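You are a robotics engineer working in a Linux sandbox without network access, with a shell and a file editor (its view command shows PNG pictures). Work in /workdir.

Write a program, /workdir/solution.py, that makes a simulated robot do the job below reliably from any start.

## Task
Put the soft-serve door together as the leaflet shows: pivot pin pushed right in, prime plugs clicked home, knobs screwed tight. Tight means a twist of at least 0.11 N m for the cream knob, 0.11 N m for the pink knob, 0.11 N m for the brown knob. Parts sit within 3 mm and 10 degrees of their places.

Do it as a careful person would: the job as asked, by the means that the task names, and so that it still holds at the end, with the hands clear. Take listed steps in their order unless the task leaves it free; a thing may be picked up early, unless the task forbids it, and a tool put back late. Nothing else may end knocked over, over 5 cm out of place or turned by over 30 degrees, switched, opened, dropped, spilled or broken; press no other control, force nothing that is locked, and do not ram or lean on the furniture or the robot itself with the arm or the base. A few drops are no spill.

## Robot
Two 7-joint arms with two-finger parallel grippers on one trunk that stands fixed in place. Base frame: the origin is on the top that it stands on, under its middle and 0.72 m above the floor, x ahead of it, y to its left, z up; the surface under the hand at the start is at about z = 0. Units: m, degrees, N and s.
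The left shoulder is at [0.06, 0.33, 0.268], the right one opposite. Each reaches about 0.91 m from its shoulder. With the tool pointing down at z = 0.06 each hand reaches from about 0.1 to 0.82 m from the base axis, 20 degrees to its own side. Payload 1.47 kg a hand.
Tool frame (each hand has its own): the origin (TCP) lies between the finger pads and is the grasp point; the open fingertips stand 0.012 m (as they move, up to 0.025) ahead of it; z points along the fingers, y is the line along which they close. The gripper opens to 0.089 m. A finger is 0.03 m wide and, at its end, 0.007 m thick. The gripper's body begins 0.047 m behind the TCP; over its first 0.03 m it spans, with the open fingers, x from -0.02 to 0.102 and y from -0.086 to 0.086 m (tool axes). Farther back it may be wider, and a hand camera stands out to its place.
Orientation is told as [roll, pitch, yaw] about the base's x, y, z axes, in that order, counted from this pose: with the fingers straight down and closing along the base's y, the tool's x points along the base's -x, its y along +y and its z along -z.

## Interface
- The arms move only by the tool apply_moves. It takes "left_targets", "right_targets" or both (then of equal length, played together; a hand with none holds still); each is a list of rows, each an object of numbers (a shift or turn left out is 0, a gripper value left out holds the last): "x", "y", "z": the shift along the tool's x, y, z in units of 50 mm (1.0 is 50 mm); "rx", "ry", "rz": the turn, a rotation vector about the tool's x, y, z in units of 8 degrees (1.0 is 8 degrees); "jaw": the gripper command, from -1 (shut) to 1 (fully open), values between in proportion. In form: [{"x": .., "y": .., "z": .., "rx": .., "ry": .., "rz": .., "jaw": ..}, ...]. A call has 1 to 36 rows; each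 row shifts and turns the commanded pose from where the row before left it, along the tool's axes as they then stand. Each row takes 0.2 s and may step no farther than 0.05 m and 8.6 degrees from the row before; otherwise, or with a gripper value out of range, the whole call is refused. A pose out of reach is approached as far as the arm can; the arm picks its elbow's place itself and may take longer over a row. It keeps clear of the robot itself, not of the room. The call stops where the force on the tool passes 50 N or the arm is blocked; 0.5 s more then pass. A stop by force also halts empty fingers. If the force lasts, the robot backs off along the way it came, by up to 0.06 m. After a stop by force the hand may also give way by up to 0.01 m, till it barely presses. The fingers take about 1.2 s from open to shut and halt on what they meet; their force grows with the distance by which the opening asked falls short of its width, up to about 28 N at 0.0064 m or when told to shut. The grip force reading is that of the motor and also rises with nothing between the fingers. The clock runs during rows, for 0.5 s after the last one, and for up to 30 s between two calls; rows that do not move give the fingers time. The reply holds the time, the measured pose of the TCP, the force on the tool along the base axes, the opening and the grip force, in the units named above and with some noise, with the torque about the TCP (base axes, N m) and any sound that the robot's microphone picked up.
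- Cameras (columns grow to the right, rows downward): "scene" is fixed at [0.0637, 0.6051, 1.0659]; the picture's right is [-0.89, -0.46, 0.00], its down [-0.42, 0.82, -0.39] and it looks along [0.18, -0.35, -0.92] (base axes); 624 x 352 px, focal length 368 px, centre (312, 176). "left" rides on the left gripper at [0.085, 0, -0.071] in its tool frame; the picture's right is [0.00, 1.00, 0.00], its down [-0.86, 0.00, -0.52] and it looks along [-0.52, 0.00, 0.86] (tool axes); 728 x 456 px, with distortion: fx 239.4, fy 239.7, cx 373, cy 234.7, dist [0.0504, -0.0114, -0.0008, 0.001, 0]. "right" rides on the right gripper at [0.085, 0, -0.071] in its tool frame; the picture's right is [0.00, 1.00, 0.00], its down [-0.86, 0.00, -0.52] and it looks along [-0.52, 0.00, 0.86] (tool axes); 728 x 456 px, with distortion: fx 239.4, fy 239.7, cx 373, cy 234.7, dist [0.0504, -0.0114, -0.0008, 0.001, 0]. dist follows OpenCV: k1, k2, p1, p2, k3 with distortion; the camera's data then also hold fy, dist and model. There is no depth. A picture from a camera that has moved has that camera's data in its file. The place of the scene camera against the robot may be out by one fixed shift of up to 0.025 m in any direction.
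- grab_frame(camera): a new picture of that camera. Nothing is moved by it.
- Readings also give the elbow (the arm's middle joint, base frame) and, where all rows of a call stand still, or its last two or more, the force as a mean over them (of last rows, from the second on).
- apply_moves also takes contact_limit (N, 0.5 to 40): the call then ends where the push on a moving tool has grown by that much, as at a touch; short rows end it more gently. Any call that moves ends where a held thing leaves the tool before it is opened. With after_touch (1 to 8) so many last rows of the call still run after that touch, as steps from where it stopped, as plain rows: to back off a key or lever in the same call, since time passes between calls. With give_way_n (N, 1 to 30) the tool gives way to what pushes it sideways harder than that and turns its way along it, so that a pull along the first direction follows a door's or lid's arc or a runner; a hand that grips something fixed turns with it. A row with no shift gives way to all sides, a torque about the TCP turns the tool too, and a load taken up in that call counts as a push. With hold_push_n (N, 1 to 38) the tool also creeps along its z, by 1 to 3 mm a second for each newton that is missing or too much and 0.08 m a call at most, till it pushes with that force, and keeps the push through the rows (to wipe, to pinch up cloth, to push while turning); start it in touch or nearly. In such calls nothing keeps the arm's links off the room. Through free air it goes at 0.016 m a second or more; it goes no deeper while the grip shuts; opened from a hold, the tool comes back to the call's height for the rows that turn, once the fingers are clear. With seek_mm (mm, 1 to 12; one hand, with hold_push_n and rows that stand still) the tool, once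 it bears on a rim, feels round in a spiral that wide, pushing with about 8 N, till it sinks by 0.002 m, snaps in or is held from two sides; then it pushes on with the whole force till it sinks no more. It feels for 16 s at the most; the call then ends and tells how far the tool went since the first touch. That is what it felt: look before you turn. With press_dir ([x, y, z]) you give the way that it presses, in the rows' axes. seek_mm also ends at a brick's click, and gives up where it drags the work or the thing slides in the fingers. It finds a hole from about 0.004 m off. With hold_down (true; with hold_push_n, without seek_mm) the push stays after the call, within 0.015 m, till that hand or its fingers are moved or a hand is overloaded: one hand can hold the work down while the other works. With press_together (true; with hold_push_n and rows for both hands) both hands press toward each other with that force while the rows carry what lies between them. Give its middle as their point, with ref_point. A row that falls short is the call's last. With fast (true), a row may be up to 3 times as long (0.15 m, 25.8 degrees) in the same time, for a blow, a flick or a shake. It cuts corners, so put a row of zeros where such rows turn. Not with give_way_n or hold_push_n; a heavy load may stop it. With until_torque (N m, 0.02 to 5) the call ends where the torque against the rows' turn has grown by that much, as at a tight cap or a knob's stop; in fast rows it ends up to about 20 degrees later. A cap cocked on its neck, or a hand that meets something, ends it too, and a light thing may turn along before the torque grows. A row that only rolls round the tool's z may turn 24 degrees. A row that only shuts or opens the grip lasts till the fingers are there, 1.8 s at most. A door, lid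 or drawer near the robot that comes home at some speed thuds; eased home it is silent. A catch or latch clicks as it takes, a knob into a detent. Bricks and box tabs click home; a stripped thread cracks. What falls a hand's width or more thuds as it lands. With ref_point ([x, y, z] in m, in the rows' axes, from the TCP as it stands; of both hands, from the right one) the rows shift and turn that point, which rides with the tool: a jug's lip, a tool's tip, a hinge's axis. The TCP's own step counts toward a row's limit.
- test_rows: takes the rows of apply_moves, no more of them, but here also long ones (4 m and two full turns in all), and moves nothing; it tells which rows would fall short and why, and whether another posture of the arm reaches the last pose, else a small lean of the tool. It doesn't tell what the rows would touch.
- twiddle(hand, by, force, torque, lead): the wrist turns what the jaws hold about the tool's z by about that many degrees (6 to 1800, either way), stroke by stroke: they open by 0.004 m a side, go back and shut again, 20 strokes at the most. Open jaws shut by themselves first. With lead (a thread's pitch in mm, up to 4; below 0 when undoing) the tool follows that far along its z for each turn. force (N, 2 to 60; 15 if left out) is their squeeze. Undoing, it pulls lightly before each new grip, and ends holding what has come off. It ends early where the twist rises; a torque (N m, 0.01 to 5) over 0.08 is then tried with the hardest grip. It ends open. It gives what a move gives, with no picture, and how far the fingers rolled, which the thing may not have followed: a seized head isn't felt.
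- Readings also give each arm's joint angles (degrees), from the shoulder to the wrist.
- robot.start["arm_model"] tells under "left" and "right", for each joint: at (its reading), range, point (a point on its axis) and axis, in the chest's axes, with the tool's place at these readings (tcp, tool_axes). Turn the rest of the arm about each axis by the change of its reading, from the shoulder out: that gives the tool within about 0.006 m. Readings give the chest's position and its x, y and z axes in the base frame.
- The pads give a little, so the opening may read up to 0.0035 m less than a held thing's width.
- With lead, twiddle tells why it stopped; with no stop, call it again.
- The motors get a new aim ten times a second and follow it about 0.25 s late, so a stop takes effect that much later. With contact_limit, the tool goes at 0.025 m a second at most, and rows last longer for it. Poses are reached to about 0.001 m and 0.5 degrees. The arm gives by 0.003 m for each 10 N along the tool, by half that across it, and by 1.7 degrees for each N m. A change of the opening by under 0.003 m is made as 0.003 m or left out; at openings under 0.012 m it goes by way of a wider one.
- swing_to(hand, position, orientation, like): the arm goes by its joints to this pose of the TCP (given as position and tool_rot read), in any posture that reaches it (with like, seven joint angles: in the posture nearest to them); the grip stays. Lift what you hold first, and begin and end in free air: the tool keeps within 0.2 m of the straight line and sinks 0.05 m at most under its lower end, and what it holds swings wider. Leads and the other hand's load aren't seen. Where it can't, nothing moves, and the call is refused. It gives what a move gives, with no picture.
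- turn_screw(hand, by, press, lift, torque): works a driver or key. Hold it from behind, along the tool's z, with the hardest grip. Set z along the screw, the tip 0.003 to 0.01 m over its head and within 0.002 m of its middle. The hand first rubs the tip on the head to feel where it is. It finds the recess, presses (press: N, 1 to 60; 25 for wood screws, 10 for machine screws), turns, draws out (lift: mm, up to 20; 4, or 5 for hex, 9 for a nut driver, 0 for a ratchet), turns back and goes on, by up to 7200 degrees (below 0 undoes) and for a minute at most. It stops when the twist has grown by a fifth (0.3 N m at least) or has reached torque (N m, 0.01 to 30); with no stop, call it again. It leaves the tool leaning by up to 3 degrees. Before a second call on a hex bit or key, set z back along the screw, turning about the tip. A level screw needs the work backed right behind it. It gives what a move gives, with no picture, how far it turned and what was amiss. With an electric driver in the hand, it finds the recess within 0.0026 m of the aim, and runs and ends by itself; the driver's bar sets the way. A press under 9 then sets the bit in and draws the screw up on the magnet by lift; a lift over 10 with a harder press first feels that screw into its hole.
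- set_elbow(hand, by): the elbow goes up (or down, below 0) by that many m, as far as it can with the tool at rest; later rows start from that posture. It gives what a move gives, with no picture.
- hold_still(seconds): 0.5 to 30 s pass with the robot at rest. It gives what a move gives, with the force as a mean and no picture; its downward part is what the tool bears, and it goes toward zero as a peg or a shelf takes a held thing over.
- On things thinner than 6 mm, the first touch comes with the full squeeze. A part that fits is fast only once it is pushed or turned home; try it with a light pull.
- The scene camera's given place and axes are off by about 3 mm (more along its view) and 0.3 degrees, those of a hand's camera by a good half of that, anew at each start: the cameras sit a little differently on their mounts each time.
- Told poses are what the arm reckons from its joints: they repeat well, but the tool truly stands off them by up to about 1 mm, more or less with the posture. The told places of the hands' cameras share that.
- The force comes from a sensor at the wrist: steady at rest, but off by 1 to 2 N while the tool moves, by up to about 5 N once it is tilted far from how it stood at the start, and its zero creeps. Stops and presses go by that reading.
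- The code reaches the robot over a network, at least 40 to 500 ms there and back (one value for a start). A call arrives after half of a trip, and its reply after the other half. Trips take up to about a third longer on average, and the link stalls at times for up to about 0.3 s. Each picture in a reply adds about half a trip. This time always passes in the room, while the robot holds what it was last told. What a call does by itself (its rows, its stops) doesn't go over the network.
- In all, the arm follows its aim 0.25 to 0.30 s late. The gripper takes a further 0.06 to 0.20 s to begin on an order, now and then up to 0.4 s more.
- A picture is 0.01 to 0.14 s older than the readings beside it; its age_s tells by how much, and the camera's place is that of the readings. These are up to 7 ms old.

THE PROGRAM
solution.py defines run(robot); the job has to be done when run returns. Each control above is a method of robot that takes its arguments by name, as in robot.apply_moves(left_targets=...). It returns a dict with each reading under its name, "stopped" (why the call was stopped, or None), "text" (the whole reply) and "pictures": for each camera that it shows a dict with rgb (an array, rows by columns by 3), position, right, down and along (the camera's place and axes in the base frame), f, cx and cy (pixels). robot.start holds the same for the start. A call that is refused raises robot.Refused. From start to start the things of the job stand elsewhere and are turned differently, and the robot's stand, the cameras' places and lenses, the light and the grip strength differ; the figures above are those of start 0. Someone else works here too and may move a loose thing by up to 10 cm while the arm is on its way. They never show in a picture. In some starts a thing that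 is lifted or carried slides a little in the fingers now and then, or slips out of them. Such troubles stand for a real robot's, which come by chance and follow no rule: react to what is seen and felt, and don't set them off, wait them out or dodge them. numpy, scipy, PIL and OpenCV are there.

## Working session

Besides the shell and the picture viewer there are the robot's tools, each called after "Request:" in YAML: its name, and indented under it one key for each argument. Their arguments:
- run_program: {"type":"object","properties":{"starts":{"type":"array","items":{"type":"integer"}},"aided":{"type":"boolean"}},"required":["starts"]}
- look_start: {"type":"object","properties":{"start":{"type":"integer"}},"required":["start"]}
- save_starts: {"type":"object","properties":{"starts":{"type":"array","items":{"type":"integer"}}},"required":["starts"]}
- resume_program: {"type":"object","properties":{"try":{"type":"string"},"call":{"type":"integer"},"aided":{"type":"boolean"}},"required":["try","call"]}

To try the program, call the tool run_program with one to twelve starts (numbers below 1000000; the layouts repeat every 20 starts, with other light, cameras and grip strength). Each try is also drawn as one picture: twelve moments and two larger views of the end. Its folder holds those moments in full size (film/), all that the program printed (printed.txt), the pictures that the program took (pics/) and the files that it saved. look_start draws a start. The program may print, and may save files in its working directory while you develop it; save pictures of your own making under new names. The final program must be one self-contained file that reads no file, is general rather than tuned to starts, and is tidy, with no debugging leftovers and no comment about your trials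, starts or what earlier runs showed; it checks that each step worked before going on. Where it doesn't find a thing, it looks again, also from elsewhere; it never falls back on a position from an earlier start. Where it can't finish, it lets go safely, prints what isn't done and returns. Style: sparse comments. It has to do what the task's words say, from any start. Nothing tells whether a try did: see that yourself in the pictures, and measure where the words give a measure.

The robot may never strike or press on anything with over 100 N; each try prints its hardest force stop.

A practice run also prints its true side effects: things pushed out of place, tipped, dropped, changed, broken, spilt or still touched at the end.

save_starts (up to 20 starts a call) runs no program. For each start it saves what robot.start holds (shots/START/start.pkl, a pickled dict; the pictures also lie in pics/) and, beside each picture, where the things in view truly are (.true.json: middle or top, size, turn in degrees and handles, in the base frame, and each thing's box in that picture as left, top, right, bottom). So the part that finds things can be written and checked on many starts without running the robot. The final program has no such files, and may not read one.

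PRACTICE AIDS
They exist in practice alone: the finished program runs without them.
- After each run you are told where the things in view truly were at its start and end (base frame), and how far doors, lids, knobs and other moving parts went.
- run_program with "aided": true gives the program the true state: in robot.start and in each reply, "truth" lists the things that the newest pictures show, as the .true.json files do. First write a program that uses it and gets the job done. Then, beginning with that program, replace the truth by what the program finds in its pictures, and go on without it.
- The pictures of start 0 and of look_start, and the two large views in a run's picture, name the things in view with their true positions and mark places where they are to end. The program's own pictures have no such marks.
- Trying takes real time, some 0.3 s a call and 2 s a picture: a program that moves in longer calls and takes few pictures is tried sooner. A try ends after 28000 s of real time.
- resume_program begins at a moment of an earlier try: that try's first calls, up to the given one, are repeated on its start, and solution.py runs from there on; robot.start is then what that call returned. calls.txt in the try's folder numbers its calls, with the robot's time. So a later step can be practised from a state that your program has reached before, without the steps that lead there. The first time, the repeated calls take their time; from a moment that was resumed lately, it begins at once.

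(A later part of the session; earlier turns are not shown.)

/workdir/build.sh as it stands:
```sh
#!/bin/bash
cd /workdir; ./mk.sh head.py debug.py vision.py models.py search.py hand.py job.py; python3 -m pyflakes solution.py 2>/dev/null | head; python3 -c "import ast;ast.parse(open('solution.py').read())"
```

```bash
cd /workdir; sed -n 360,710p dev/job.py
```

```text
                    hand.move(raised(hand.aim, 0.7))
                    hand.jaws(CAGE)
                hand.jaws(kind.spread - 2)
                stand.parts[part], self.held = place, None
                return grip
            self.peek(part, grip, 'stuck')  # dev
            hand.move(out(clear), contact_limit=15)
            hand.move(raised(hand.aim, 30))
        raise Stuck('it does not go in')

    def above(self, part, mm):
        """The tool upright over the part in the door, this far above its top."""
        x, y, z = carry(self.door.parts[part], (0, 0, part.kind.length * MM)) / MM
        return self.door.frame @ at(x, y, z + mm, 180) @ DOWN

    def push_pin(self, part, grip):
        hand = self.hand
        home = self.door.frame @ self.door.parts[part] @ at(z=part.kind.length + 15.5 - part.kind.tips) @ grip
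        behind = home @ at(part.kind.shorts[0] + part.kind.slack + 11)
        hand.move(hand.aim @ at(z=-38))
        hand.move(behind @ at(z=-38))
        hand.jaws(0)
        hand.move(behind, contact_limit=4)
        for force in (12, 20):
            hand.move(home @ at(-14), 3, contact_limit=force)
            log('PUSHED', apart(home, hand.pose))  # dev
            if apart(home, hand.pose)[0] < 2:
                break
        hand.move(hand.aim @ at(10))

    def press(self, part, rise, most):
        """Presses a part that stands this much too high home with the shut fingers, no harder than it needs."""
        hand, touch = self.hand, reach_of_tips(0)
        hand.move(self.above(part, touch + rise + 20))
        hand.jaws(0)
        hand.move(self.above(part, touch + rise + 4), contact_limit=4)
        hand.move(self.above(part, touch), 1.5, contact_limit=5)
        for force in range(10, most + 1, 3):
            hand.lean_on(force)
            log('PRESSED', force, apart(self.above(part, touch), hand.pose)[:3], 'snap' in hand.text)  # dev
            if height(hand.pose) < height(self.above(part, touch + 1.5)):
                break
        hand.move(raised(hand.aim, rise + 10))

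    def turn_valve(self, part, yaw):
        hand, half = self.hand, at(yaw=np.clip(yaw, -20, 20) / 2)
        hand.jaws(part.kind.spread)
        hand.move(self.above(part, 35) @ inv(half))
        if hand.move(self.above(part, 14) @ inv(half), contact_limit=4):
            hand.jaws(0)
            hand.move(self.above(part, 14) @ half)
            hand.jaws(part.kind.spread)

    def tighten(self, part):
        """Screws a knob down in short strokes that keep the camera clear of the arm."""
        hand, turned = self.hand, 0
        self.door.parts[part] = raised(self.door.parts[part], -THREAD)
        level = self.above(part, part.kind.tips + reach_of_tips(part.kind.width) - part.kind.length)
        outward = level[:2, 3] - hand.base
        start = level @ at(yaw=heading(level) - np.degrees(np.arctan2(outward[1], outward[0])) - 65)
        while turned < 360 * (THREAD + 4):
            hand.move(raised(start, max(0, THREAD - turned / 360)), contact_limit=10)
            reply = self.robot.twiddle(hand=hand.side, by=130, lead=1.0, torque=TWIST)
            hand.note(reply)
            hand.aim = hand.pose
            if hand.opening < part.kind.width + 4:
                hand.jaws(part.kind.spread - 2)
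            if 'rose to the torque' in (reply['stopped'] or ''):
                log('TIGHT', turned)  # dev
                return
            turned += 130
        raise Trouble('it does not come tight')

    def standing(self, part, view, T):
        """How far out along its axis (mm) the part stands from the pose T."""
        values = np.arange(-3, 20 if part.sort == 'lever' else 45, 0.5)
        scores = scan([view], part.kind.shape, lambda mm: T @ at(z=mm), values, self.bodies(part))
        log('STANDS', values[scores.argmax()], round(scores.max(), 2), round(scores[values < 3].max(), 2), truth(part.sort, (T @ at(z=30))[:3, 3]))  # dev
        if scores.max() < 0.42:
            raise Lost('it is not to be seen')
        return values[scores.argmax()] * (scores.max() > scores[values < 3].max() + 0.05)

    def valve_yaw(self, part, view, T):
        values, others = np.arange(-40, 40.1, 1), self.bodies(part)
        yaw = values[scan([view], VALVE, lambda angle: T @ at(yaw=angle), values, others).argmax()]
        return apart(T, fit([view], [(VALVE, np.eye(4))], T @ at(yaw=yaw), (0.7, 0.7, 0.5, 0.05, 0.05, 3), others, (3, 2, 1.5))[0])[5]

    def leaning(self, part, view, T):
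        values = np.arange(-8, 8.1, 0.5)
        scores = scan([view], CARD, lambda angle: T @ pose(turn=angle * Y), values, self.bodies(part))
        log('STANDS', values[scores.argmax()], round(scores.max(), 2), round(scores[np.abs(values) < 2].max(), 2), truth(part.sort, (T @ at(z=30))[:3, 3]))  # dev
        if scores.max() < 0.42:
            raise Lost('it is not to be seen')
        return scores[np.abs(values) < 2].max() < 0.8 * scores.max()

    def right_card(self, part, tool):
        """Stands a leaning card up by closing the fingers loosely round it."""
        hand = self.hand
        hand.jaws(part.kind.spread + 4)
        hand.move(raised(tool, 60))
        if hand.move(tool, contact_limit=4):
            hand.jaws(CAGE)
            hand.jaws(part.kind.spread)

    def settle(self, part):
        """Looks at the part in the door and brings it right home."""
        hand, released = self.hand, self.hand.aim
        for attempt in range(4):
            hand.move(lifted_to(hand.aim, height(self.above(part, 75))))
            hand.move(self.above(part, 75))
            view, T = hand.look(), self.door.frame @ self.door.parts[part]
            tag('done', part=part.name, door=self.door.frame, seat=self.door.parts[part])  # dev
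            if part.sort == 'seal':
                if np.linalg.norm(self.ring_offset(view, T)) > 7:
                    raise Lost('it lies beside its seat')
                return
            if part.sort == 'card':
                if not self.leaning(part, view, T) or attempt > 1:
                    return
                self.right_card(part, released)
                continue
            rise = self.standing(part, view, T)
            if rise > 2.9 and part.sort in ('lever', 'knob', 'pin'):
                raise Trouble('it is not right in')
            if rise > 2.9:
                self.press(part, rise, 37 if part.sort == 'plug' else 13)
                continue
            yaw = self.valve_yaw(part, view, T) if part.sort == 'valve' else 0
            log('YAW', round(yaw, 1)) if yaw else 0  # dev
            if abs(yaw) < 2.2:
                return
            self.turn_valve(part, yaw)
        raise Trouble('it does not go home')

    def mount(self, part):
        grip, seat, short = self.pick(part)
        grip = self.insert(part, grip, self.door, seat, short)
        if part.sort == 'pin':
            self.push_pin(part, grip)
        elif part.sort == 'plug':
            self.press(part, 16, 37)
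        elif part.sort == 'knob':
            self.tighten(part)

    def fit_part(self, part):
        """Takes the part from wherever it is to its seat in the door."""
        for _ in range(16):
            try:
                if self.held:
                    Rescue(self, part).put_away()
                elif part in part.rack.parts:
                    self.mount(part)
                elif part in self.door.parts:
                    return self.settle(part)
                else:
                    Rescue(self, part).retrieve()
            except Stuck:
                log('NOTE stuck')  # dev
                continue
            except Lost as lost:
                log('NOTE', lost)  # dev
                self.held = None
                for stand in (self.door, part.rack):
                    stand.parts.pop(part, None)
        raise Trouble('all attempts failed')

    def withdraw(self):
        """Puts away whatever is still in the fingers and takes the hand clear."""
        if self.held:
            Rescue(self, self.held[0]).put_away()
        self.hand.travel(self.door.frame @ at(90, 0, 360, 180) @ DOWN)


class Rescue:
    """Finds a part that fell and brings it back to its rack, by way of the bare table if one grip can't do it."""

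    def __init__(self, job, part):
        self.job, self.hand, self.part, self.kind = job, job.hand, part, part.kind
        self.spots = self.bare_spots()

    def near_leaflet(self, tool):
        return LEAFLET_ZONE.gaps(carry(inv(self.job.door.frame) @ tool, np.vstack(hand_outline(89)))).min() < 8

    def close_ups(self, T):
        hand, views = self.hand, []
        x, y, z = carry(T, Z * self.kind.length / 2 * MM) / MM
        outward = np.degrees(np.arctan2(y * MM - hand.base[1], x * MM - hand.base[0]))
        for yaw in (110, 180, 250):
            for back in (0, 60, 120):
                spots = [at(x, y, up, outward) @ at(-back, 0, 0, yaw) @ DOWN for up in np.arange(z + 100 + back, CRUISE + 40, 20)]
                spot = next((s for s in spots if self.job.room(s, self.part) > 45 and not self.near_leaflet(s)), None)
                if spot is not None and hand.reaches(spot) and hand.travel(spot):
                    views.append(hand.look())
                    tag('close', part=self.part.name, guess=T, state=state(self.job))  # dev
                    break
        return views

    def measure(self, views, *guesses):
        """The part's exact pose, if the pictures show it near one of the guesses."""
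        shape, others, found = self.kind.shape, self.job.bodies(), []
        for T in guesses:
            for turns in [np.arange(0, 180, 5)] * 2 if self.part.sort == 'valve' else [(0,)]:
                scores = sum(scan([view], shape, lambda angle: T @ at(yaw=angle), turns, others) for view in views)
                T = fit(views, [(shape, np.eye(4))], T @ at(yaw=turns[np.argmax(scores)]), (3, 3, 3, 4, 4, 8), others, (4, 3, 2, 1.5))[0]
            share, count = support(views, [(shape, T)], others)
            found.append((share * min(1, count / (0.45 * support(views, [(shape, T)])[1] + 1)), T))
        share, T = max(found, key=lambda f: f[0])
        centre = carry(T, (15.5 * MM * (self.part.sort == 'lever'), 0, self.kind.length / 2 * MM))  # dev
        t = truth(self.part.sort, centre)  # dev
        log('CONFIRM', round(share, 2), *((centre / MM).round(), round(slant(T)), 'e', t and round(np.linalg.norm(t[0] - centre / MM))) if share > 0.45 else ())  # dev
        tag('close', found=T, share=share)  # dev
        return T if share > 0.55 and len(views) > 1 and carry(T, shape.marks[:, :3] * MM)[:, 2].min() > -4 * MM else None

    def sightings(self):
        """Looks for the part in its rack, then wherever something new shows."""
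        job, shape, length, rng = self.job, self.kind.shape, self.kind.length, np.random.default_rng(0)
        job.refind(self.part.rack)
        slot = self.part.rack.frame @ self.part.slot
        yield self.measure(self.close_ups(slot), slot)
        (before, old), now, new = job.before, job.overview(), job.layout()
        moved = [thing for thing in old if thing not in new or np.abs(old[thing][1] - new[thing][1]).max() > 0.02]
        arrived = [new[thing] for thing in moved if thing in new]
        parts = [body for thing, body in new.items() if isinstance(thing, Part)]
        views = [view for spot, view in now.items() if spot in before]
        news = [novelty(before[spot], view) for spot, view in now.items() if spot in before]
        maps = [clues(view, changed, arrived) for view, changed in zip(views, news)]
        found = []
        for cloud in newcomers(views, news, job.bodies(), [old[thing] for thing in moved] + arrived, job.door.frame[1, 3]):
            poses = scatter(cloud, length, rng)
            found.append((*best_pose(views, maps, shape, length, [poses], rng), poses))
        tag('over', state=state(job), lost=self.part.name)  # dev
        log('GUESSES', [round(float(f[0]), 1) for f in sorted(found, key=lambda f: -f[0])][:3])  # dev
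        for _, guess, poses in sorted(found, key=lambda f: -f[0])[:4]:
            close = self.close_ups(guess)
            sharp = [clues(view, view.clear_pixels() * cv2.dilate(1 - greenness(view.rgb), np.ones((5, 5))), parts, 2) for view in close]
            yield self.measure(close, guess, best_pose(views + close, maps + sharp, shape, length, [poses, variants(guess, length, rng)], rng)[1])

    def grips(self, T):
        """The ways to take the part where it lies, best first."""
        kind, sort, options = self.kind, self.part.sort, []
        waists, sides = ((103, 75, 48), (0,)) if sort == 'pin' else ((kind.waist,), (0, 8, -8, 10.5, -10.5))
        depths = {9, 6.5, 4.5, {'seal': 1.2, 'pin': 2.2}.get(sort, 4.5)}
        level = np.degrees(np.arctan2(T[2, 1], T[2, 0]))
        for waist, spin, lean in product(waists, level + np.arange(0, 360, 15), range(-165, 181, 15)):
            pivot = at(z=waist, yaw=spin + 180) @ DOWN @ pose(turn=-lean * Y)
            steep, roll = slant(T @ pivot @ DOWN), np.degrees(np.arcsin(abs((T @ pivot)[2, 1])))
            for side, depth in product(sides, depths) if steep < 55 and roll < 20 else ():
                cost = 0.1 * (steep + abs(side) + kind.waist - waist) + 0.4 * roll - 3 * min(depth, 15.5 - abs(side))
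                options.append((cost, pivot @ at(side, 0, depth - reach_of_tips(kind.width))))
        rooms = [self.job.room(T @ grip, self.part) for _, grip in options]
        options = [(cost + 2 * max(0, 8 - room) + 10 * self.near_leaflet(T @ grip), grip) for (cost, grip), room in zip(options, rooms) if room > 2.5]
        return [grip for _, grip in sorted(options, key=lambda option: option[0])]

    def bare_spots(self):
        """The roomiest place on the table to either side of the door, that of the working arm first."""
        def merit(spot):
            return min(shape.gaps(carry(inv(T), spot[None, :3, 3]), True)[0] for shape, T in bodies) - 300 * spot[0, 3]

        bodies, own = self.job.bodies(), np.sign(self.hand.base[1])
        return [max((self.job.door.frame @ at(x, side * 400) for x in range(160, 320, 20)), key=merit) for side in (own, -own)]

    def places(self, goal, grip):
        """The part's poses that this grip can serve, in the rack, standing on the table or lying on it; the handiest first."""
        part, kind = self.part, self.kind
        turns = np.arange(0, 360, 15) + np.degrees(np.arctan2(grip[0, 1], grip[1, 1]))
        if goal == 'rack':
            groups = [[part.rack.frame @ part.slot @ at(yaw=turn) for turn in ((0,) if kind.symmetry == 360 else turns)]]
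        elif goal == 'stand':
            groups = [[spot @ at(z=12 * (part.sort == 'seal'), yaw=turn) for turn in turns[::2]] for spot in self.spots]
        else:
            lying = at(z=kind.width / 2 + 15) @ pose(turn=90 * Y) @ at(z=-kind.waist)
            groups = [[spot @ at(yaw=yaw) @ lying @ at(yaw=turn) for yaw in range(0, 360, 45) for turn in turns[::12]] for spot in self.spots]
        for group in groups:
            handy = sorted(group, key=lambda place: slant(place @ grip @ DOWN) + 0.02 * abs(heading(place @ grip) % 360 - 180))
            yield from islice((place for place in handy if slant(place @ grip @ DOWN) < 55
                               and self.job.room(place @ grip, part) > 4 and self.hand.reaches(place @ grip)), 2)

    def put_away(self):
        """Takes the part in the fingers to its rack, or else sets it down on the table."""
        job, hand, part = self.job, self.hand, self.part
        for goal in GOALS:
            grip = job.held[1]
            place = next((place for place in self.places(goal, grip) if hand.travel(lifted_to(place @ grip, CRUISE))), None)
            if place is None:
                continue
            log('PLAN', goal, brief(place @ grip).round())  # dev
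            if goal == 'rack':
                with suppress(Stuck):
                    job.insert(part, grip, part.rack, inv(part.rack.frame) @ place, 0)
                    del part.rack.parts[part]
                    return
            else:
                hand.move(raised(place @ grip, 60))
                hand.move(raised(place @ grip, 10), contact_limit=3)
                hand.move(raised(place @ grip, -25), 1.5, contact_limit=2)
                hand.jaws(self.kind.spread)
                job.held = None
                return
        raise Trouble('there is no place to set it down')

    def retrieve(self):
        """Finds the part, and picks it up unless it is in its rack."""
        job, hand, part = self.job, self.hand, self.part
        hand.rise()
        hand.jaws(89)
        T = next((T for T in self.sightings() if T is not None), None)
        if T is None:
            raise Trouble('it was not found again')
        if part.sort == 'seal' and slant(T) > 90:
            T = T @ at(z=self.kind.length) @ DOWN
        off = inv(part.rack.frame @ part.slot) @ T
        if np.linalg.norm(off[:3, 3]) < 3.5 * MM and slant(off) < 8:
            if part.sort == 'seal':
                part.slot = part.slot @ at(*off[:2, 3] / MM)
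            if part.sort == 'valve':
                part.slot = part.slot @ at(yaw=(heading(off) + 90) % 180 - 90)
            part.rack.parts[part] = part.slot
            return
        grips = self.grips(T)
        for goal in GOALS:
            for grip in islice((grip for grip in grips if next(self.places(goal, grip), None) is not None and hand.reaches(T @ grip)), 3):
                log('PLAN', len(grips), goal, brief(T @ grip).round(), (inv(grip @ at(z=reach_of_tips(self.kind.width))) @ at(z=self.kind.waist))[[0, 2], 3] / MM)  # dev
                if hand.travel(raised(T @ grip, 70)):
                    hand.jaws(self.kind.spread)
                    if hand.move(raised(T @ grip, 12), contact_limit=4):
                        hand.move(T @ grip, 2, contact_limit=4)
                    if height(hand.pose) < height(T @ grip) + (2 if hand.stopped else 4):
                        job.take(part, T)
                        return
                    log('TOUCH', round(height(hand.pose) - height(T @ grip)))  # dev
        raise Trouble('it lies where the fingers cannot take it')


def run(robot):
    job = Job(robot)
    try:
        job.survey()
        while job.todo:
            log('PART', job.todo[0].name)  # dev
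            job.fit_part(job.todo[0])
            job.todo.pop(0)
    except (Trouble, robot.Refused) as trouble:
        log('TROUBLE', trouble)  # dev
        print(f'Stopped before the {job.todo[0].name} was fitted: {trouble}.')
        print('Not done:', ', '.join(part.name for part in job.todo))
        job.hand.look(); tag('trouble', part=job.todo[0].name); job.hand.rise(); job.held or job.hand.jaws(89); job.overview()  # dev
    if job.hand:
        with suppress(Trouble, robot.Refused):
            job.withdraw()
```

```bash
cd /workdir; cat dev/models.py dev/search.py dev/e23.py; cat rs.sh sm.sh
```

```text
def door_shape():
    s = Shape(4).frame(-21.4, 21.7, -120, 120, 125).solid(-21.4, 21.7, -120, 120, 65, 125)
    for y in (-55, 0, 55):
        s.ring((0, y, 125), 17.6)
    for side in (-1, 1):
        s.ring((2, side * 102, 124.6), 5.05)
        s.box(-46.3, -21.3, side * 8.8, side * 46.2, 138, 158.3).box(-46.3, -21.3, side * 63.8, side * 78, 138, 158.3)
        s.box(35.7, 49.8, side * 24, side * 86, 119, 134).frame(40.9, 44.5, side * 29.6, side * 80.2, 134)
        s.solid(36, 45, side * 124, side * 151, 0, 107)
    return s.solid(-46, -22.3, -78, 78, 112, 138).solid(26, 36, -140, 140, 20, 124).solid(-30, 56, -152, 152, 0, 4)


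def seal_rack_shape():
    s = Shape(4).box(-30, 30, -85, 85, 3, 11)
    for y in (-55, 0, 55):
        s.box(-23.5, 23.5, y - 4, y + 4, 11, 19)
    return s


def valve_shape():
    s = Shape(2.5).lathe((9, 2), (9, 53), (12.4, 55), (12.4, 65.5), (12.4, 82)).ring((0, 0, 82), 12.4)
    s.drums.pop()
    for side in (-1, 1):
        y = side * 4.05
        s.loop((-11.7, y, 65.5), (11.7, y, 65.5), (11.7, y, 82), (-11.7, y, 82))
        s.solid(-9, 9, y, side * 8, 65.5, 82).solid(-5, 5, y, side * 11.5, 65.5, 82)
    s.marks = s.marks[np.abs(s.marks[:, 1]) > 4]
    for z in (2, 10.6, 12.6, 44.5, 46.5):
        s.ring((0, 0, z), 9)
    return s.ring((0, 0, 55), 12.4)


def leaflet_zone():
    """Where the leaflet may stand, in the door's frame."""
    s = Shape()
    for z in range(0, 270, 45):
        s.solid(120 + 0.73 * z, 450, -310, 310, z, z + 45)
    return s


DOOR = door_shape()
LEAFLET_ZONE = leaflet_zone()
SEAL_RACK = seal_rack_shape()
VALVE_RACK = Shape(4).box(-75, 85, -85, 85, 3, 41.6)
LEVER_RACK = Shape(4).box(-70, 140, -90, 90, 3, 15).box(-65, -45, -80, 80, 15, 35)
SEAL = Shape(3).ring((0, 0, 2), 17).ring((0, 0, 2), 12.4)
LINER = (Shape(3).lathe((6.3, 0), (10.2, 15), (11.9, 15), (11.9, 81), (17, 81), (17, 90))
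         .ring((0, 0, 90), 17).ring((0, 0, 81), 17).ring((0, 0, 90), 9.3).ring((0, 0, 15), 11.9))
VALVE = valve_shape()
LEVER = (Shape(2).box(-9, 9, -8, 8, 0, 21, foot=True).box(9, 40, -3, 3, 12, 19.5, foot=True)
         .lathe((5.5, 21), (5.5, 60.5), (2.7, 60.5), (2.7, 71)).ring((0, 0, 60.5), 5.4)
         .ring((0, 8, 10.2), 3.1, X, Z).ring((0, -8, 10.2), 3.1, X, Z))
PIN = Shape(3).lathe((2.8, 0), (2.8, 154), (9, 154), (9, 174)).ring((0, 0, 154), 9).ring((0, 0, 174), 9)
CARD = Shape(3).box(-1.5, 1.5, -25, 25, 0, 60, foot=True)
PLUG = Shape(2).lathe((4.8, 1), (4.8, 22.6), (9, 22.6), (9, 39)).ring((0, 0, 40), 7.8).ring((0, 0, 22.6), 9).ring((0, 0, 1), 4.8)
KNOB = Shape(2.5).lathe((9, 0), (9, 12), (11.2, 21), (12.6, 29), (12.6, 41), (10.8, 45), (7.2, 47.5)).ring((0, 0, 0), 9)


def novelty(before, now):
    """For each pixel, how surely it shows something that the earlier picture from the same spot doesn't."""
    h, w = now.rgb.shape[:2]
    rays = now.rays(np.stack(np.meshgrid(np.arange(w), np.arange(h)), -1))
    ground = now.eye[:3, 3] + rays * (0.05 - now.eye[2, 3]) / np.minimum(rays[:, 2:], -0.1)
    old, near = before.sample(before.project(ground).reshape(h, w, 2)), np.ones((3, 3))
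    change = np.maximum(cv2.erode(old, near) - now.rgb, now.rgb - cv2.dilate(old, near)).max(2) / (old.mean(2) + 0.15)
    return cv2.dilate(np.clip((change - 0.04) / 0.08, 0, 1) * (1 - greenness(now.rgb)), near)


def newcomers(views, news, bodies, moved, middle):
    """Clouds of points that look new from all sides and aren't where parts were moved from or to, the largest first."""
    points = np.mgrid[-30:660:5, -600:600:5, 3:170:6].reshape(3, -1).T * MM + (0, middle, 0)
    signs = []
    for view, new in zip(views, news):
        uv = view.project(points)
        signs.append(np.where(view.inside(uv), view.sample(uv, new), np.nan))
    keep = np.nansum(signs, 0) > 1.4
    points, signs = points[keep], np.array(signs)[:, keep]
    signs[[view.covered(points, bodies) for view in views]] = np.nan
    keep = np.nansum(signs, 0) - 2 * np.nansum(1 - signs, 0) > 1.2
    for shape, T in moved:
        keep &= shape.gaps(carry(inv(T), points)) > 7
    points, clouds = points[keep], []
    while len(points) > 5 and len(clouds) < 6:
        distance = np.linalg.norm(points[:, None] - points[::len(points) // 300 + 1], axis=2)
        near = distance[:, (distance < 0.03).sum(0).argmax()] < 0.06
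        clouds.append(points[near])
        points = points[~near]
    return clouds


def clues(view, new, parts, weight=1):
    """Maps of how much each pixel speaks for an edge of the lost part, by direction, from blunt to sharp."""
    free = np.ones(new.shape, np.uint8)
    for shape, T in parts:
        uv = view.project(carry(T, shape.edges(carry(inv(T), view.eye[:3, 3]))[0]))
        cv2.fillConvexPoly(free, cv2.convexHull(np.int32(uv.round())), 0)
    edges = weight * cv2.erode(free, np.ones((3, 3))) * (directions(view.rgb, new, 0.5) + 0.3 * new - 0.4)
    return [np.array([cv2.GaussianBlur(cv2.dilate(np.float32(e), np.ones((k, k))), (0, 0), blur) for e in edges], np.float16)
            for k, blur in ((5, 2), (3, 1.2), (1, 0.7))]


def rate(views, maps, shape, turns, places):
    """How much of the shape's edges the maps bear out, for many poses at once."""
    step = (len(shape.marks) + 2 * len(shape.flanks)) // 48 + 1
    marks, flanks = shape.marks[::step], shape.flanks[::step]
    axis = turns[:, None, :, 2]
    centres = places[:, None] + axis * flanks[:, 3:4] * MM
    fixed = places[:, None] + marks[:, :3] @ turns.transpose(0, 2, 1) * MM
    tangents = np.concatenate([marks[:, 3:] @ turns.transpose(0, 2, 1), axis.repeat(2 * len(flanks), 1)], 1)
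    score = np.minimum(np.concatenate([fixed, centres], 1)[..., 2].min(1) / MM + 1, 0) / 15
    for view, directed in zip(views, maps):
        side = np.cross(axis, places[:, None] - view.eye[:3, 3])
        side = side / np.linalg.norm(side, axis=2, keepdims=True) * flanks[:, 2:3] * MM
        local = carry(inv(view.eye), np.concatenate([fixed, centres + side, centres - side], 1)).astype(np.float32)
        along = (tangents @ view.eye[:3, :3]).astype(np.float32)
        du, dv = np.moveaxis(along[..., :2] - local[..., :2] * along[..., 2:] / local[..., 2:], -1, 0)
        u, v = np.moveaxis(np.rint(view.pixels(local)).astype(int), -1, 0)
        k = np.rint(np.arctan2(-dv, du) * 8 / np.pi).astype(int) % 8
        hits = directed[k, v.clip(0, directed.shape[1] - 1), u.clip(0, directed.shape[2] - 1)] * np.minimum(np.hypot(du, dv), 1)
        score = score + np.maximum(hits.mean(1), -0.05)
    return score


def scatter(cloud, length, rng, count=20000):
    """Random poses, most of them lying, of a part that reaches into the cloud."""
    angles = np.c_[rng.uniform(0, 360, count), rng.normal(90, 20, count), rng.uniform(0, 360, count)]
    angles[::6, 1] = np.degrees(np.arccos(rng.uniform(-1, 1, len(angles[::6]))))
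    turns = Rotation.from_euler('ZYZ', angles, degrees=True).as_matrix()
    return turns, rng.choice(cloud, count) - turns[:, :, 2] * rng.uniform(0, length * MM, (count, 1))


def variants(T, length, rng, count=8000):
    """Random poses close to T, rolled about the part's axis and turned end for end."""
    angles = np.c_[rng.uniform(0, 360, count), rng.normal(0, 6, count) + rng.choice((0, 180), count), rng.uniform(0, 360, count)]
    turns = T[:3, :3] @ Rotation.from_euler('ZYZ', angles, degrees=True).as_matrix()
    middles = rng.normal(0, 3 * MM, (count, 3)) + carry(T, Z * length / 2 * MM)
    return turns, middles - turns[:, :, 2] * length / 2 * MM


def best_pose(views, maps, shape, length, poses, rng):
    """Improves the likeliest of many poses by ever smaller random steps. Gives the best one's score, and that pose."""
    turns, places = map(np.concatenate, zip(*poses))
    blunt = [m[0] for m in maps]
    scores = np.concatenate([rate(views, blunt, shape, turns[i:i + 5000], places[i:i + 5000]) for i in range(0, len(turns), 5000)])
    for keep, mm, level in ((300, 6, 0), (200, 4, 0), (150, 4, 1), (100, 3, 1), (80, 2, 1), (60, 2, 2), (40, 1, 2), (30, 1, 2)):
        best = np.argsort(-scores)[:keep]
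        twist = rng.normal(0, mm / (length / 2 + 15), (keep, 24, 3)) * (1, 1, 3)
        shift = rng.normal(0, 0.7 * mm * MM, (keep, 24, 3))
        twist[:, 0] = shift[:, 0] = 0
        tried = turns[best, None] @ Rotation.from_rotvec(twist.reshape(-1, 3)).as_matrix().reshape(keep, -1, 3, 3)
        spots = places[best, None] + shift + (turns[best, None] - tried)[..., 2] * length / 2 * MM
        rated = rate(views, [m[level] for m in maps], shape, tried.reshape(-1, 3, 3), spots.reshape(-1, 3)).reshape(keep, -1)
        won = np.arange(keep), rated.argmax(1)
        turns, places, scores = tried[won], spots[won], rated[won]
    i = scores.argmax()
    return scores[i], np.r_[np.c_[turns[i], places[i]], [[0, 0, 0, 1]]]


def run(robot):
    import traceback
    job = Job(robot)
    job.survey()
    hand = job.hand
    rng = np.random.default_rng(int(abs(job.racks[0].frame[0, 3]) * 1e6))
    for i in ORDER:
        part = job.todo[i]
        log('PART', part.name)
        try:
            try:
                grip, seat, short = job.pick(part)
                drop(job, part, grip, seat, rng)
            except Lost: pass
            job.held = None
            robot.hold_still(seconds=2)
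            for _ in range(8):
                try:
                    if job.held: Rescue(job, part).put_away()
                    elif part in part.rack.parts: log('NOTE RESCUED'); break
                    else: Rescue(job, part).retrieve()
                except Lost as l: log('NOTE', l); job.held = None
            else: raise Trouble('too many')
        except Exception as t:
            isinstance(t, Trouble) or log(traceback.format_exc())
            log('TROUBLE', t); hand.rise(); hand.jaws(89); job.held = None
            job.before = job.overview(), job.layout()
ORDER = [0, 3, 6, 9, 15, 18, 12]
#!/bin/bash
for d in /workdir/runs/$1_*; do echo "# ${d##*_}"; W=${W:-520} /workdir/sm.sh ${d##*/} | sed -E 's/GRIP[^|]*\|//g; s/REFUSED[^|]*/R/g; s/CONFIRM/C/g; s/GUESSES/G/g; s/PLAN/P/g; s/HELD stuck[^|]*\|//g; s/\|\|/|/g; s/TROUBLE it/!!/' | grep .; grep -h Error $d/log.txt; done
#!/bin/bash
# one line per part: sm.sh 021_start8
grep -E '^[0-9]+ (PART|GRIP|HELD|SLIDE|LEFT|SEEK|STANDS|YAW|RED|TOUCH|REFUSED|DROP|CONFIRM|GUESSES|PLAN|PUSHED|PRESSED|TIGHT|TROUBLE|NOTE)' /workdir/runs/$1/log.txt | sed -E 's/array//g; s/np.float64//g; s/[][(),]//g; s/ +/ /g; s/\. / /g; s/-0 /0 /g; s/^[0-9]+ //; s/HELD high/H/; s/GRIP 0 0 0 [0-9.]+ 0 [0-9.]+ *//; s/^LEFT/L/; s/^STANDS/S/; s/ None//; s/\.0 / /g' | awk '/^PART/{printf "\n%s %s:",substr($2,1,1),$3; next} {printf "%s|",$0}' | cut -c1-${W:-300}; echo
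```

```bash
cd /workdir; cat dev/vision.py
```

```text
MM = 0.001
X, Y, Z = np.eye(3)


def pose(p=(0, 0, 0), turn=(0, 0, 0)):
    """A 4 x 4 pose from a place (m) and a rotation vector (degrees)."""
    T = np.eye(4)
    T[:3, :3] = Rotation.from_rotvec(np.radians(turn)).as_matrix()
    T[:3, 3] = p
    return T


def at(x=0.0, y=0.0, z=0.0, yaw=0.0):
    """A level pose from millimetres and degrees."""
    return pose(np.array([x, y, z]) * MM, (0, 0, yaw))


def nudge(v):
    """A small pose change: three shifts (mm) and three turns (degrees)."""
    return pose(np.asarray(v[:3]) * MM, v[3:])


def inv(T):
    out = np.eye(4)
    out[:3, :3] = T[:3, :3].T
    out[:3, 3] = -T[:3, :3].T @ T[:3, 3]
    return out


def carry(T, points):
    return np.asarray(points) @ T[:3, :3].T + T[:3, 3]


def apart(A, B):
    """B as seen from A: shifts in mm, turns in degrees."""
    D = inv(A) @ B
    return np.r_[D[:3, 3] / MM, np.degrees(Rotation.from_matrix(D[:3, :3]).as_rotvec())]


def heading(T):
    return np.degrees(np.arctan2(T[1, 0], T[0, 0]))


def slant(T):
    """The angle (degrees) between a pose's z axis and the upright."""
    return np.degrees(np.arccos(np.clip(T[2, 2], -1, 1)))


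def height(T):
    return T[2, 3] / MM


def raised(T, mm):
    return at(z=mm) @ T


def lifted_to(T, z):
    return raised(T, z - height(T))


DOWN = pose(turn=(0, 180, 0))
CRUISE = 330
MOUNT = at(85, 0, -71) @ pose(turn=(0, -31.2, 0)) @ at(yaw=90)


class Shape:
    """Edges to match in pictures, and the solids that hide edges. Given in mm."""

    def __init__(self, spacing=3.0):
        self.spacing = spacing
        self.marks = np.zeros((0, 6))
        self.flanks = np.zeros((0, 5))
        self.boxes = []
        self.drums = []

    def line(self, a, b):
        a, b = np.array(a, float), np.array(b, float)
        n = max(1, int(np.linalg.norm(b - a) / self.spacing))
        points = a + np.outer((np.arange(n) + 1) / (n + 1), b - a)
        self.marks = np.r_[self.marks, np.c_[points, np.tile((b - a) / np.linalg.norm(b - a), (n, 1))]]
        return self

    def loop(self, *corners):
        for a, b in zip(corners, corners[1:] + corners[:1]):
            self.line(a, b)
        return self

    def frame(self, x0, x1, y0, y1, z):
        return self.loop((x0, y0, z), (x1, y0, z), (x1, y1, z), (x0, y1, z))

    def ring(self, centre, r, u=X, v=Y):
        a = np.linspace(0, 2 * np.pi, max(16, 4 * int(2 * r / self.spacing)), endpoint=False)[:, None]
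        self.marks = np.r_[self.marks, np.c_[centre + r * (np.cos(a) * u + np.sin(a) * v), np.cos(a) * v - np.sin(a) * u]]
        return self

    def solid(self, x0, x1, y0, y1, z0, z1):
        self.boxes.append(np.sort([[x0, y0, z0], [x1, y1, z1]], axis=0))
        return self

    def box(self, x0, x1, y0, y1, z0, z1, foot=False):
        for x in (x0, x1):
            for y in (y0, y1):
                self.line((x, y, z0), (x, y, z1))
        for z in (z0, z1) if foot else (z1,):
            self.frame(x0, x1, y0, y1, z)
        return self.solid(x0, x1, y0, y1, z0, z1)

    def lathe(self, *profile, x=0.0, y=0.0):
        """A body of revolution about z, from (radius, height) pairs going upward."""
        for (r0, z0), (r1, z1) in zip(profile, profile[1:]):
            if z1 > z0:
                n = max(1, int(1.5 * np.hypot(r1 - r0, z1 - z0) / self.spacing))
                t = (np.arange(n) + 0.5) / n
                rows = [(x, y, r0 + s * (r1 - r0), z0 + s * (z1 - z0), (r1 - r0) / (z1 - z0)) for s in t]
                self.flanks = np.r_[self.flanks, rows]
                self.drums.append((x, y, min(r0, r1), z0, z1))
        return self

    def edges(self, eye):
        """Edge points and tangents (m) for an eye in the shape's frame, and which of them can show."""
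        x, y, r, z, k = self.flanks.T
        ex, ey, ez = eye / MM
        c = (r + k * (ez - z)) / np.hypot(ex - x, ey - y)
        out, real = [self.marks], [np.ones(len(self.marks), bool)]
        for side in (-1, 1):
            a = np.arctan2(ey - y, ex - x) + side * np.arccos(np.clip(c, -1, 1))
            out.append(np.c_[x + r * np.cos(a), y + r * np.sin(a), z, k * np.cos(a), k * np.sin(a), np.ones(len(z))])
            real.append(np.abs(c) < 0.98)
        out = np.vstack(out)
        return out[:, :3] * MM, out[:, 3:], np.concatenate(real)

    def hides(self, eye, points, grow=-0.25):
        """Which points lie behind this shape's solids, made larger by grow (mm)."""
        o = eye / MM
        d = points / MM - o
        d[np.abs(d) < 1e-9] = 1e-9
        hidden = np.zeros(len(points), bool)
        for lo, hi in self.boxes:
            a, b = (lo - grow - o) / d, (hi + grow - o) / d
            near, far = np.minimum(a, b).max(1), np.maximum(a, b).min(1)
            hidden |= (near < far) & (near < 1) & (far > 0)
        dd = d[:, 0] ** 2 + d[:, 1] ** 2
        for x, y, r, z0, z1 in self.drums:
            mid = -(d[:, :2] @ (o[:2] - (x, y))) / dd
            gap = mid ** 2 - (np.sum((o[:2] - (x, y)) ** 2) - (r + grow) ** 2) / dd
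            half = np.sqrt(np.maximum(gap, 0))
            a, b = (z0 - grow - o[2]) / d[:, 2], (z1 + grow - o[2]) / d[:, 2]
            near, far = np.maximum(mid - half, np.minimum(a, b)), np.minimum(mid + half, np.maximum(a, b))
            hidden |= (gap > 0) & (near < far) & (near < 1) & (far > 0)
        return hidden

    def gaps(self, points, upright=False):
        """How far (mm) each point stays from the solids. The room under upright ones can't be reached and counts as solid."""
        p, gaps, below = points / MM, [np.full(len(points), 99.0)], 999 * upright
        for lo, hi in self.boxes:
            gaps.append(np.linalg.norm(np.maximum(np.maximum(lo - below * Z - p, p - hi), 0), axis=1))
        for x, y, r, z0, z1 in self.drums:
            across, along = np.hypot(p[:, 0] - x, p[:, 1] - y) - r, np.maximum(z0 - below - p[:, 2], p[:, 2] - z1)
            gaps.append(np.hypot(np.maximum(across, 0), np.maximum(along, 0)))
        return np.min(gaps, 0)


def reach_of_tips(opening):
    """How far the fingertips stand ahead of the TCP (mm) at this opening (mm)."""
    return 12 + np.sqrt(55 ** 2 - (opening / 2 - 8.9) ** 2) - 42.04


def hand_shape(opening):
    half, tip = opening / 2, reach_of_tips(opening)
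    shape = Shape().solid(-30, 30, -90, 90, -90, -49)
    for s in (-1, 1):
        shape.solid(-16, 16, s * (half + 0.2), s * (half + 9), tip - 45, tip)
        shape.solid(-14, 14, s * (half + 1), s * (half + 14), tip - 60, tip - 17)
        shape.solid(-20, 20, s * (half + 1), s * 90, -75, tip - 43)
    return shape


def hand_outline(opening):
    """Points (m) on the hand's underside: those of the fingers, and those of the rest."""
    half, tip = opening / 2, reach_of_tips(opening)
    fingers = Shape()
    body = Shape(5).frame(-26, 30, -53, 53, -46).frame(-34, 34, -54, 54, -80).frame(-58, -34, -18, 18, -82).frame(72, 112, -20, 20, -66)
    for z in (-130, -180, -230):
        body.ring((0, 0, z), 48)
    for s in (-1, 1):
        fingers.frame(-15.5, 15.5, s * half, s * (half + 7.5), tip).frame(-15.5, 15.5, s * half, s * (half + 13), tip - 12)
        fingers.frame(-16, 16, s * half, s * (half + 17), tip - 45)
        for x in (-7, 7):
            body.line((x, s * (half + 17), tip - 45), (x, s * (56 + 0.45 * opening), -36 - 0.25 * opening))
    return fingers.marks[:, :3] * MM, body.marks[:, :3] * MM


class View:
    """One picture of a hand camera, with the hand's state when it was taken."""

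    def __init__(self, pic, tcp, opening, trim):
        self.rgb = cv2.GaussianBlur(pic['rgb'].astype(np.float32) / 255, (0, 0), 0.6)
        u, _, vt = np.linalg.svd(np.c_[pic['right'], pic['down'], pic['along']])
        self.tool = pose(tcp)
        self.tool[:3, :3] = u @ vt @ MOUNT[:3, :3].T
        self.eye = self.tool @ MOUNT @ trim
        self.hand = hand_shape(opening), self.tool
        self.focal = np.array([pic['f'], pic.get('fy', pic['f'])])
        self.centre = np.array([pic['cx'], pic['cy']])
        self.dist = np.array(pic.get('dist', np.zeros(5)), float)

    def pixels(self, local):
        """Pixels of points given in the camera's frame."""
        k1, k2, p1, p2, k3 = self.dist
        x, y = np.clip(local[..., :2] / np.maximum(local[..., 2:], 1e-3), -1.9, 1.9).T
        r2 = x * x + y * y
        s = 1 + r2 * (k1 + r2 * (k2 + r2 * k3))
        bent = np.array([x * s + 2 * p1 * x * y + p2 * (r2 + 2 * x * x), y * s + p1 * (r2 + 2 * y * y) + 2 * p2 * x * y])
        return bent.T * self.focal + self.centre

    def project(self, points):
        return self.pixels(carry(inv(self.eye), points))

    def inside(self, uv, margin=6):
        h, w = self.rgb.shape[:2]
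        return (uv[..., 0] > margin) & (uv[..., 0] < w - margin) & (uv[..., 1] > margin) & (uv[..., 1] < h - margin)

    def sample(self, uv, image=None):
        image = self.rgb if image is None else image
        flat = uv.reshape(-1, 2).astype(np.float32)
        pad = np.r_[flat, np.zeros((-len(flat) % 512, 2), np.float32)].reshape(-1, 512, 2)
        out = cv2.remap(image, pad, None, cv2.INTER_LINEAR, borderMode=cv2.BORDER_REPLICATE)
        return out.reshape((-1,) + image.shape[2:])[:len(flat)].reshape(uv.shape[:-1] + image.shape[2:])

    def contrast(self, uv, normal, offsets):
        """Edge strength across each point's normal, at each offset (px)."""
        tangent = normal[:, ::-1] * (1, -1)
        s = np.r_[offsets[0] - 0.5, offsets, offsets[-1] + 0.5]
        grid = uv[:, None, None] + s[:, None, None] * normal[:, None, None] + np.array([[-1.5], [0], [1.5]]) * tangent[:, None, None]
        colour = self.sample(grid).mean(2)
        step = colour[:, 2:] - colour[:, :-2]
        grey = step.mean(2)
        tint = np.linalg.norm(step - grey[..., None], axis=2)
        return np.hypot(grey, 1.5 * tint) / (colour[:, 1:-1].mean(2) + 0.25)

    def rays(self, uv):
        K = np.array([[self.focal[0], 0, self.centre[0]], [0, self.focal[1], self.centre[1]], [0, 0, 1]])
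        flat = cv2.undistortPoints(np.reshape(uv, (-1, 1, 2)).astype(float), K, self.dist)[:, 0]
        return np.c_[flat, np.ones(len(flat))] @ self.eye[:3, :3].T

    def covered(self, points, bodies):
        hidden = np.zeros(len(points), bool)
        for shape, T in bodies + [self.hand]:
            hidden |= shape.hides(carry(inv(T), self.eye[:3, 3]), carry(inv(T), points))
        return hidden

    def clear_pixels(self):
        """A mask of the picture that is 1 where the hand is not in the way."""
        h, w = self.rgb.shape[:2]
        uv = np.stack(np.meshgrid(np.arange(2, w, 4), np.arange(2, h, 4)), -1)
        free = ~self.covered(self.eye[:3, 3] + self.rays(uv), []).reshape(uv.shape[:2])
        return cv2.resize(cv2.erode(free.astype(np.uint8), np.ones((3, 3))), (w, h)).astype(np.float32)

    def edges(self, bodies, others):
        """The bodies' edge points that show here, with their pixels and normals."""
        points, tangents = [], []
        for shape, T in bodies:
            p, t, real = shape.edges(carry(inv(T), self.eye[:3, 3]))
            points.append(carry(T, p[real]))
            tangents.append(t[real] @ T[:3, :3].T)
        points, tangents = np.vstack(points), np.vstack(tangents)
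        uv = self.project(points)
        normal = (self.project(points + tangents * 1e-4) - uv)[:, ::-1] * (1, -1)
        length = np.linalg.norm(normal, axis=1)
        keep = self.inside(uv) & (length > 0.02) & (carry(inv(self.eye), points)[:, 2] > 0.03)
        keep &= ~self.covered(points, bodies + others)
        return points[keep], uv[keep], normal[keep] / length[keep, None]

    def nearest_edges(self, uv, normal, reach):
        """For each point, the offset (px) of the likeliest edge within reach, and its strength from 0 to 1."""
        s = np.arange(-reach - 0.5, reach + 0.51, 0.5)
        g = self.contrast(uv, normal, s)
        peaks = (g[:, 1:-1] >= g[:, :-2]) & (g[:, 1:-1] > g[:, 2:])
        merit = peaks * np.sqrt(g[:, 1:-1]) * np.exp(-0.5 * (s[1:-1] / (0.6 * reach)) ** 2)
        k, i = merit.argmax(1) + 1, np.arange(len(uv))
        a, b, c = g[i, k - 1], g[i, k], g[i, k + 1]
        found = peaks.any(1)
        return found * (s[k] + 0.25 * (a - c) / np.minimum(a - 2 * b + c, -1e-9)), found * np.clip((b - 0.03) / 0.08, 0, 1)

    def hits(self, uv, normal):
        """For each point, how surely an edge runs through it, from 0 to 1."""
        if not len(uv):
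            return np.zeros(0)
        offset, strength = self.nearest_edges(uv, normal, 2)
        return np.minimum(2 * strength, 1) / (1 + (offset / 1.1) ** 4)


def placed(members, frame):
    return [(shape, frame @ T) for shape, T in members]


def support(views, bodies, others=()):
    """The share of the bodies' visible edges that the pictures confirm, and how many points that rests on."""
    hits = [hit for view in views for hit in view.hits(*view.edges(bodies, list(others))[1:])]
    return (np.mean(hits) if hits else 0.0), len(hits)


def held_support(views, shape, T):
    """The share of a held shape's edges that show in all views."""
    _, uv, normal = views[0].edges([(shape, T)], [])
    return np.min([view.hits(uv, normal) for view in views], 0).sum() / (len(uv) + 5)


def scan(views, shape, moved, values, others=()):
    """How well the shape shows at the pose moved(value), for each value, going by the edges that shift with it.

    An edge has to show at the same pixels in all views, as those of a held thing do while the background changes.
    """
    view, scores = views[0], []
    for value in values:
        T = moved(value)
        points, uv, normal = view.edges([(shape, T)], list(others))
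        shift = view.project(carry(moved(value + 1) @ inv(T), points)) - uv
        weight = np.clip(np.abs((shift * normal).sum(1)) / 0.4, 0, 1) ** 2
        scores.append(np.min([v.hits(uv, normal) for v in views], 0) @ weight / (weight.sum() + 1))
    return np.array(scores)


def fit(views, members, frame, sigma, others=(), reaches=(6, 4, 3, 2, 1.5), trim_sigma=(1e-6,) * 6):
    """Moves the frame till its members' edges lie on those in the pictures.

    sigma is how far it may be off, as for nudge. With trim_sigma the camera's seat on its mount is found too.
    """
    start, trim = frame, np.eye(4)
    prior = 1 / np.square(np.r_[sigma, trim_sigma])
    steps = [nudge(0.01 * e) for e in np.eye(6)]
    for reach in reaches:
        rows = [np.zeros((0, 14))]
        for view in views:
            points, uv, normal = view.edges(placed(members, frame), list(others))
            if len(uv):
                own, seen = carry(inv(frame), points), carry(inv(view.eye), points)
                moved = [view.project(carry(frame @ D, own)) for D in steps] + [view.pixels(carry(inv(D), seen)) for D in steps]
                rows.append(np.c_[(((np.array(moved) - uv) * normal).sum(2) / 0.01).T, np.transpose(view.nearest_edges(uv, normal, reach))])
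        rows = np.vstack(rows)
        J, offset, strength = rows[:, :12], rows[:, 12], rows[:, 13]
        step, drift = np.zeros(12), np.r_[apart(start, frame), apart(np.eye(4), trim)]
        for _ in range(8):
            weight = strength / (1 + ((offset - J @ step) / (0.25 * reach)) ** 2)
            step = np.linalg.solve(J.T @ (J * weight[:, None]) + np.diag(prior), J.T @ (weight * offset) - prior * drift)
        frame, trim = frame @ nudge(step[:6]), trim @ nudge(step[6:])
        for view in views:
            view.eye = view.eye @ nudge(step[6:])
    return frame, trim


def greenness(rgb):
    r, g, b = np.moveaxis(rgb, -1, 0)
    return np.clip(((g - np.maximum(r, b)) / (g + 0.04) - 0.06) / 0.1, 0, 1)


def redness(rgb):
    r, g, b = np.moveaxis(rgb, -1, 0)
    return np.clip(((r - np.maximum(g, b)) / (r + 0.04) - 0.2) / 0.15, 0, 1)


def directions(image, weight=1, blur=0.8):
    """An image's edges, as a map for each of eight directions across them, counted from its first axis."""
    dx, dy = np.gradient(image / (cv2.blur(image.mean(2), (5, 5))[..., None] + 0.25), axis=(0, 1))
    tensor = (dx * dx - dy * dy).sum(2) + 2j * (dx * dy).sum(2)
    strength = weight * np.minimum(np.sqrt(np.abs(tensor)) / 0.07, 1)
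    return np.array([cv2.GaussianBlur(np.float32(strength * np.cos(np.angle(tensor) - k * np.pi / 4)), (0, 0), blur) for k in range(8)])


def plan_edges(views, grid, z):
    """The pictures' edges laid on the plane at height z: a map for each of eight directions, and one of greenness."""
    maps, green, count = 0, 0, 0
    points = np.c_[grid.reshape(-1, 2), np.full(grid[..., 0].size, z * MM)]
    for view in views:
        uv = view.project(points).reshape(grid.shape)
        ahead = (carry(inv(view.eye), points)[:, 2] > 0.03).reshape(grid.shape[:2])
        seen = view.inside(uv) * ahead * view.sample(uv, view.clear_pixels())
        top = view.sample(uv)
        maps = maps + seen * directions(top)
        green, count = green + seen * greenness(top), count + seen
    return (maps / np.maximum(count, 1)).astype(np.float32), (green / np.maximum(count, 1)).astype(np.float32)


def locate(views, members, middle, span, yaws, plate=None, cell=2 * MM):
    """The level poses within span of middle at which the members' upper edges match best.

    plate is a green face (x0, x1, y0, y1, z) that has to show there too.
    """
    marks = np.vstack([np.c_[carry(T, s.marks[:, :3] * MM), s.marks[:, 3:] @ T[:3, :3].T] for s, T in members])
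    marks = marks[np.abs(marks[:, 5]) < 0.01]
    marks = marks[::len(marks) // 500 + 1]
    pad = int(np.linalg.norm(marks[:, :2], axis=1).max() / cell) + 2
    nx, ny = (np.array(span) / cell).astype(int)
    grid = middle + cell * np.moveaxis(np.mgrid[-nx - pad:nx + pad + 1, -ny - pad:ny + pad + 1], 0, -1)
    levels = np.round(marks[:, 2] / MM / 2) * 2
    maps = {z: plan_edges(views, grid, z)[0] for z in np.unique(levels)}
    green = plan_edges(views, grid, plate[4])[1] if plate else None

    def window(image, point):
        i, j = np.round(point[:2] / cell).astype(int) + pad
        return image[i:i + 2 * nx + 1, j:j + 2 * ny + 1]

    found = []
    for yaw in yaws:
        turn = at(yaw=yaw)
        across = np.round((np.degrees(np.arctan2(marks[:, 4], marks[:, 3])) + yaw + 90) / 22.5).astype(int) % 8
        score = sum(window(maps[z][k], p) for z, k, p in zip(levels, across, carry(turn, marks[:, :3]))) / len(marks)
        if plate:
            spots = [(x * MM, y * MM, 0) for x in np.linspace(*plate[:2], 9)[1::2] for y in np.linspace(*plate[2:4], 13)[1::2]]
            score *= np.minimum(sum(window(green, p) for p in carry(turn, spots)) / len(spots) / 0.5, 1)
        i, j = np.unravel_index(score.argmax(), score.shape)
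        found.append((score[i, j], pose((*grid[i + pad, j + pad], 0)) @ turn))
    return sorted(found, key=lambda f: -f[0])[:3]
```

```bash
cd /workdir; ./build.sh; wc -l solution.py; cp solution.py tmp/solution_044.py; du -sh runs; df -h /workdir | tail -1
```

```text
1484 solution.py
3.9G	runs
/dev/vda        252G  5.4G   76G   7% /
```

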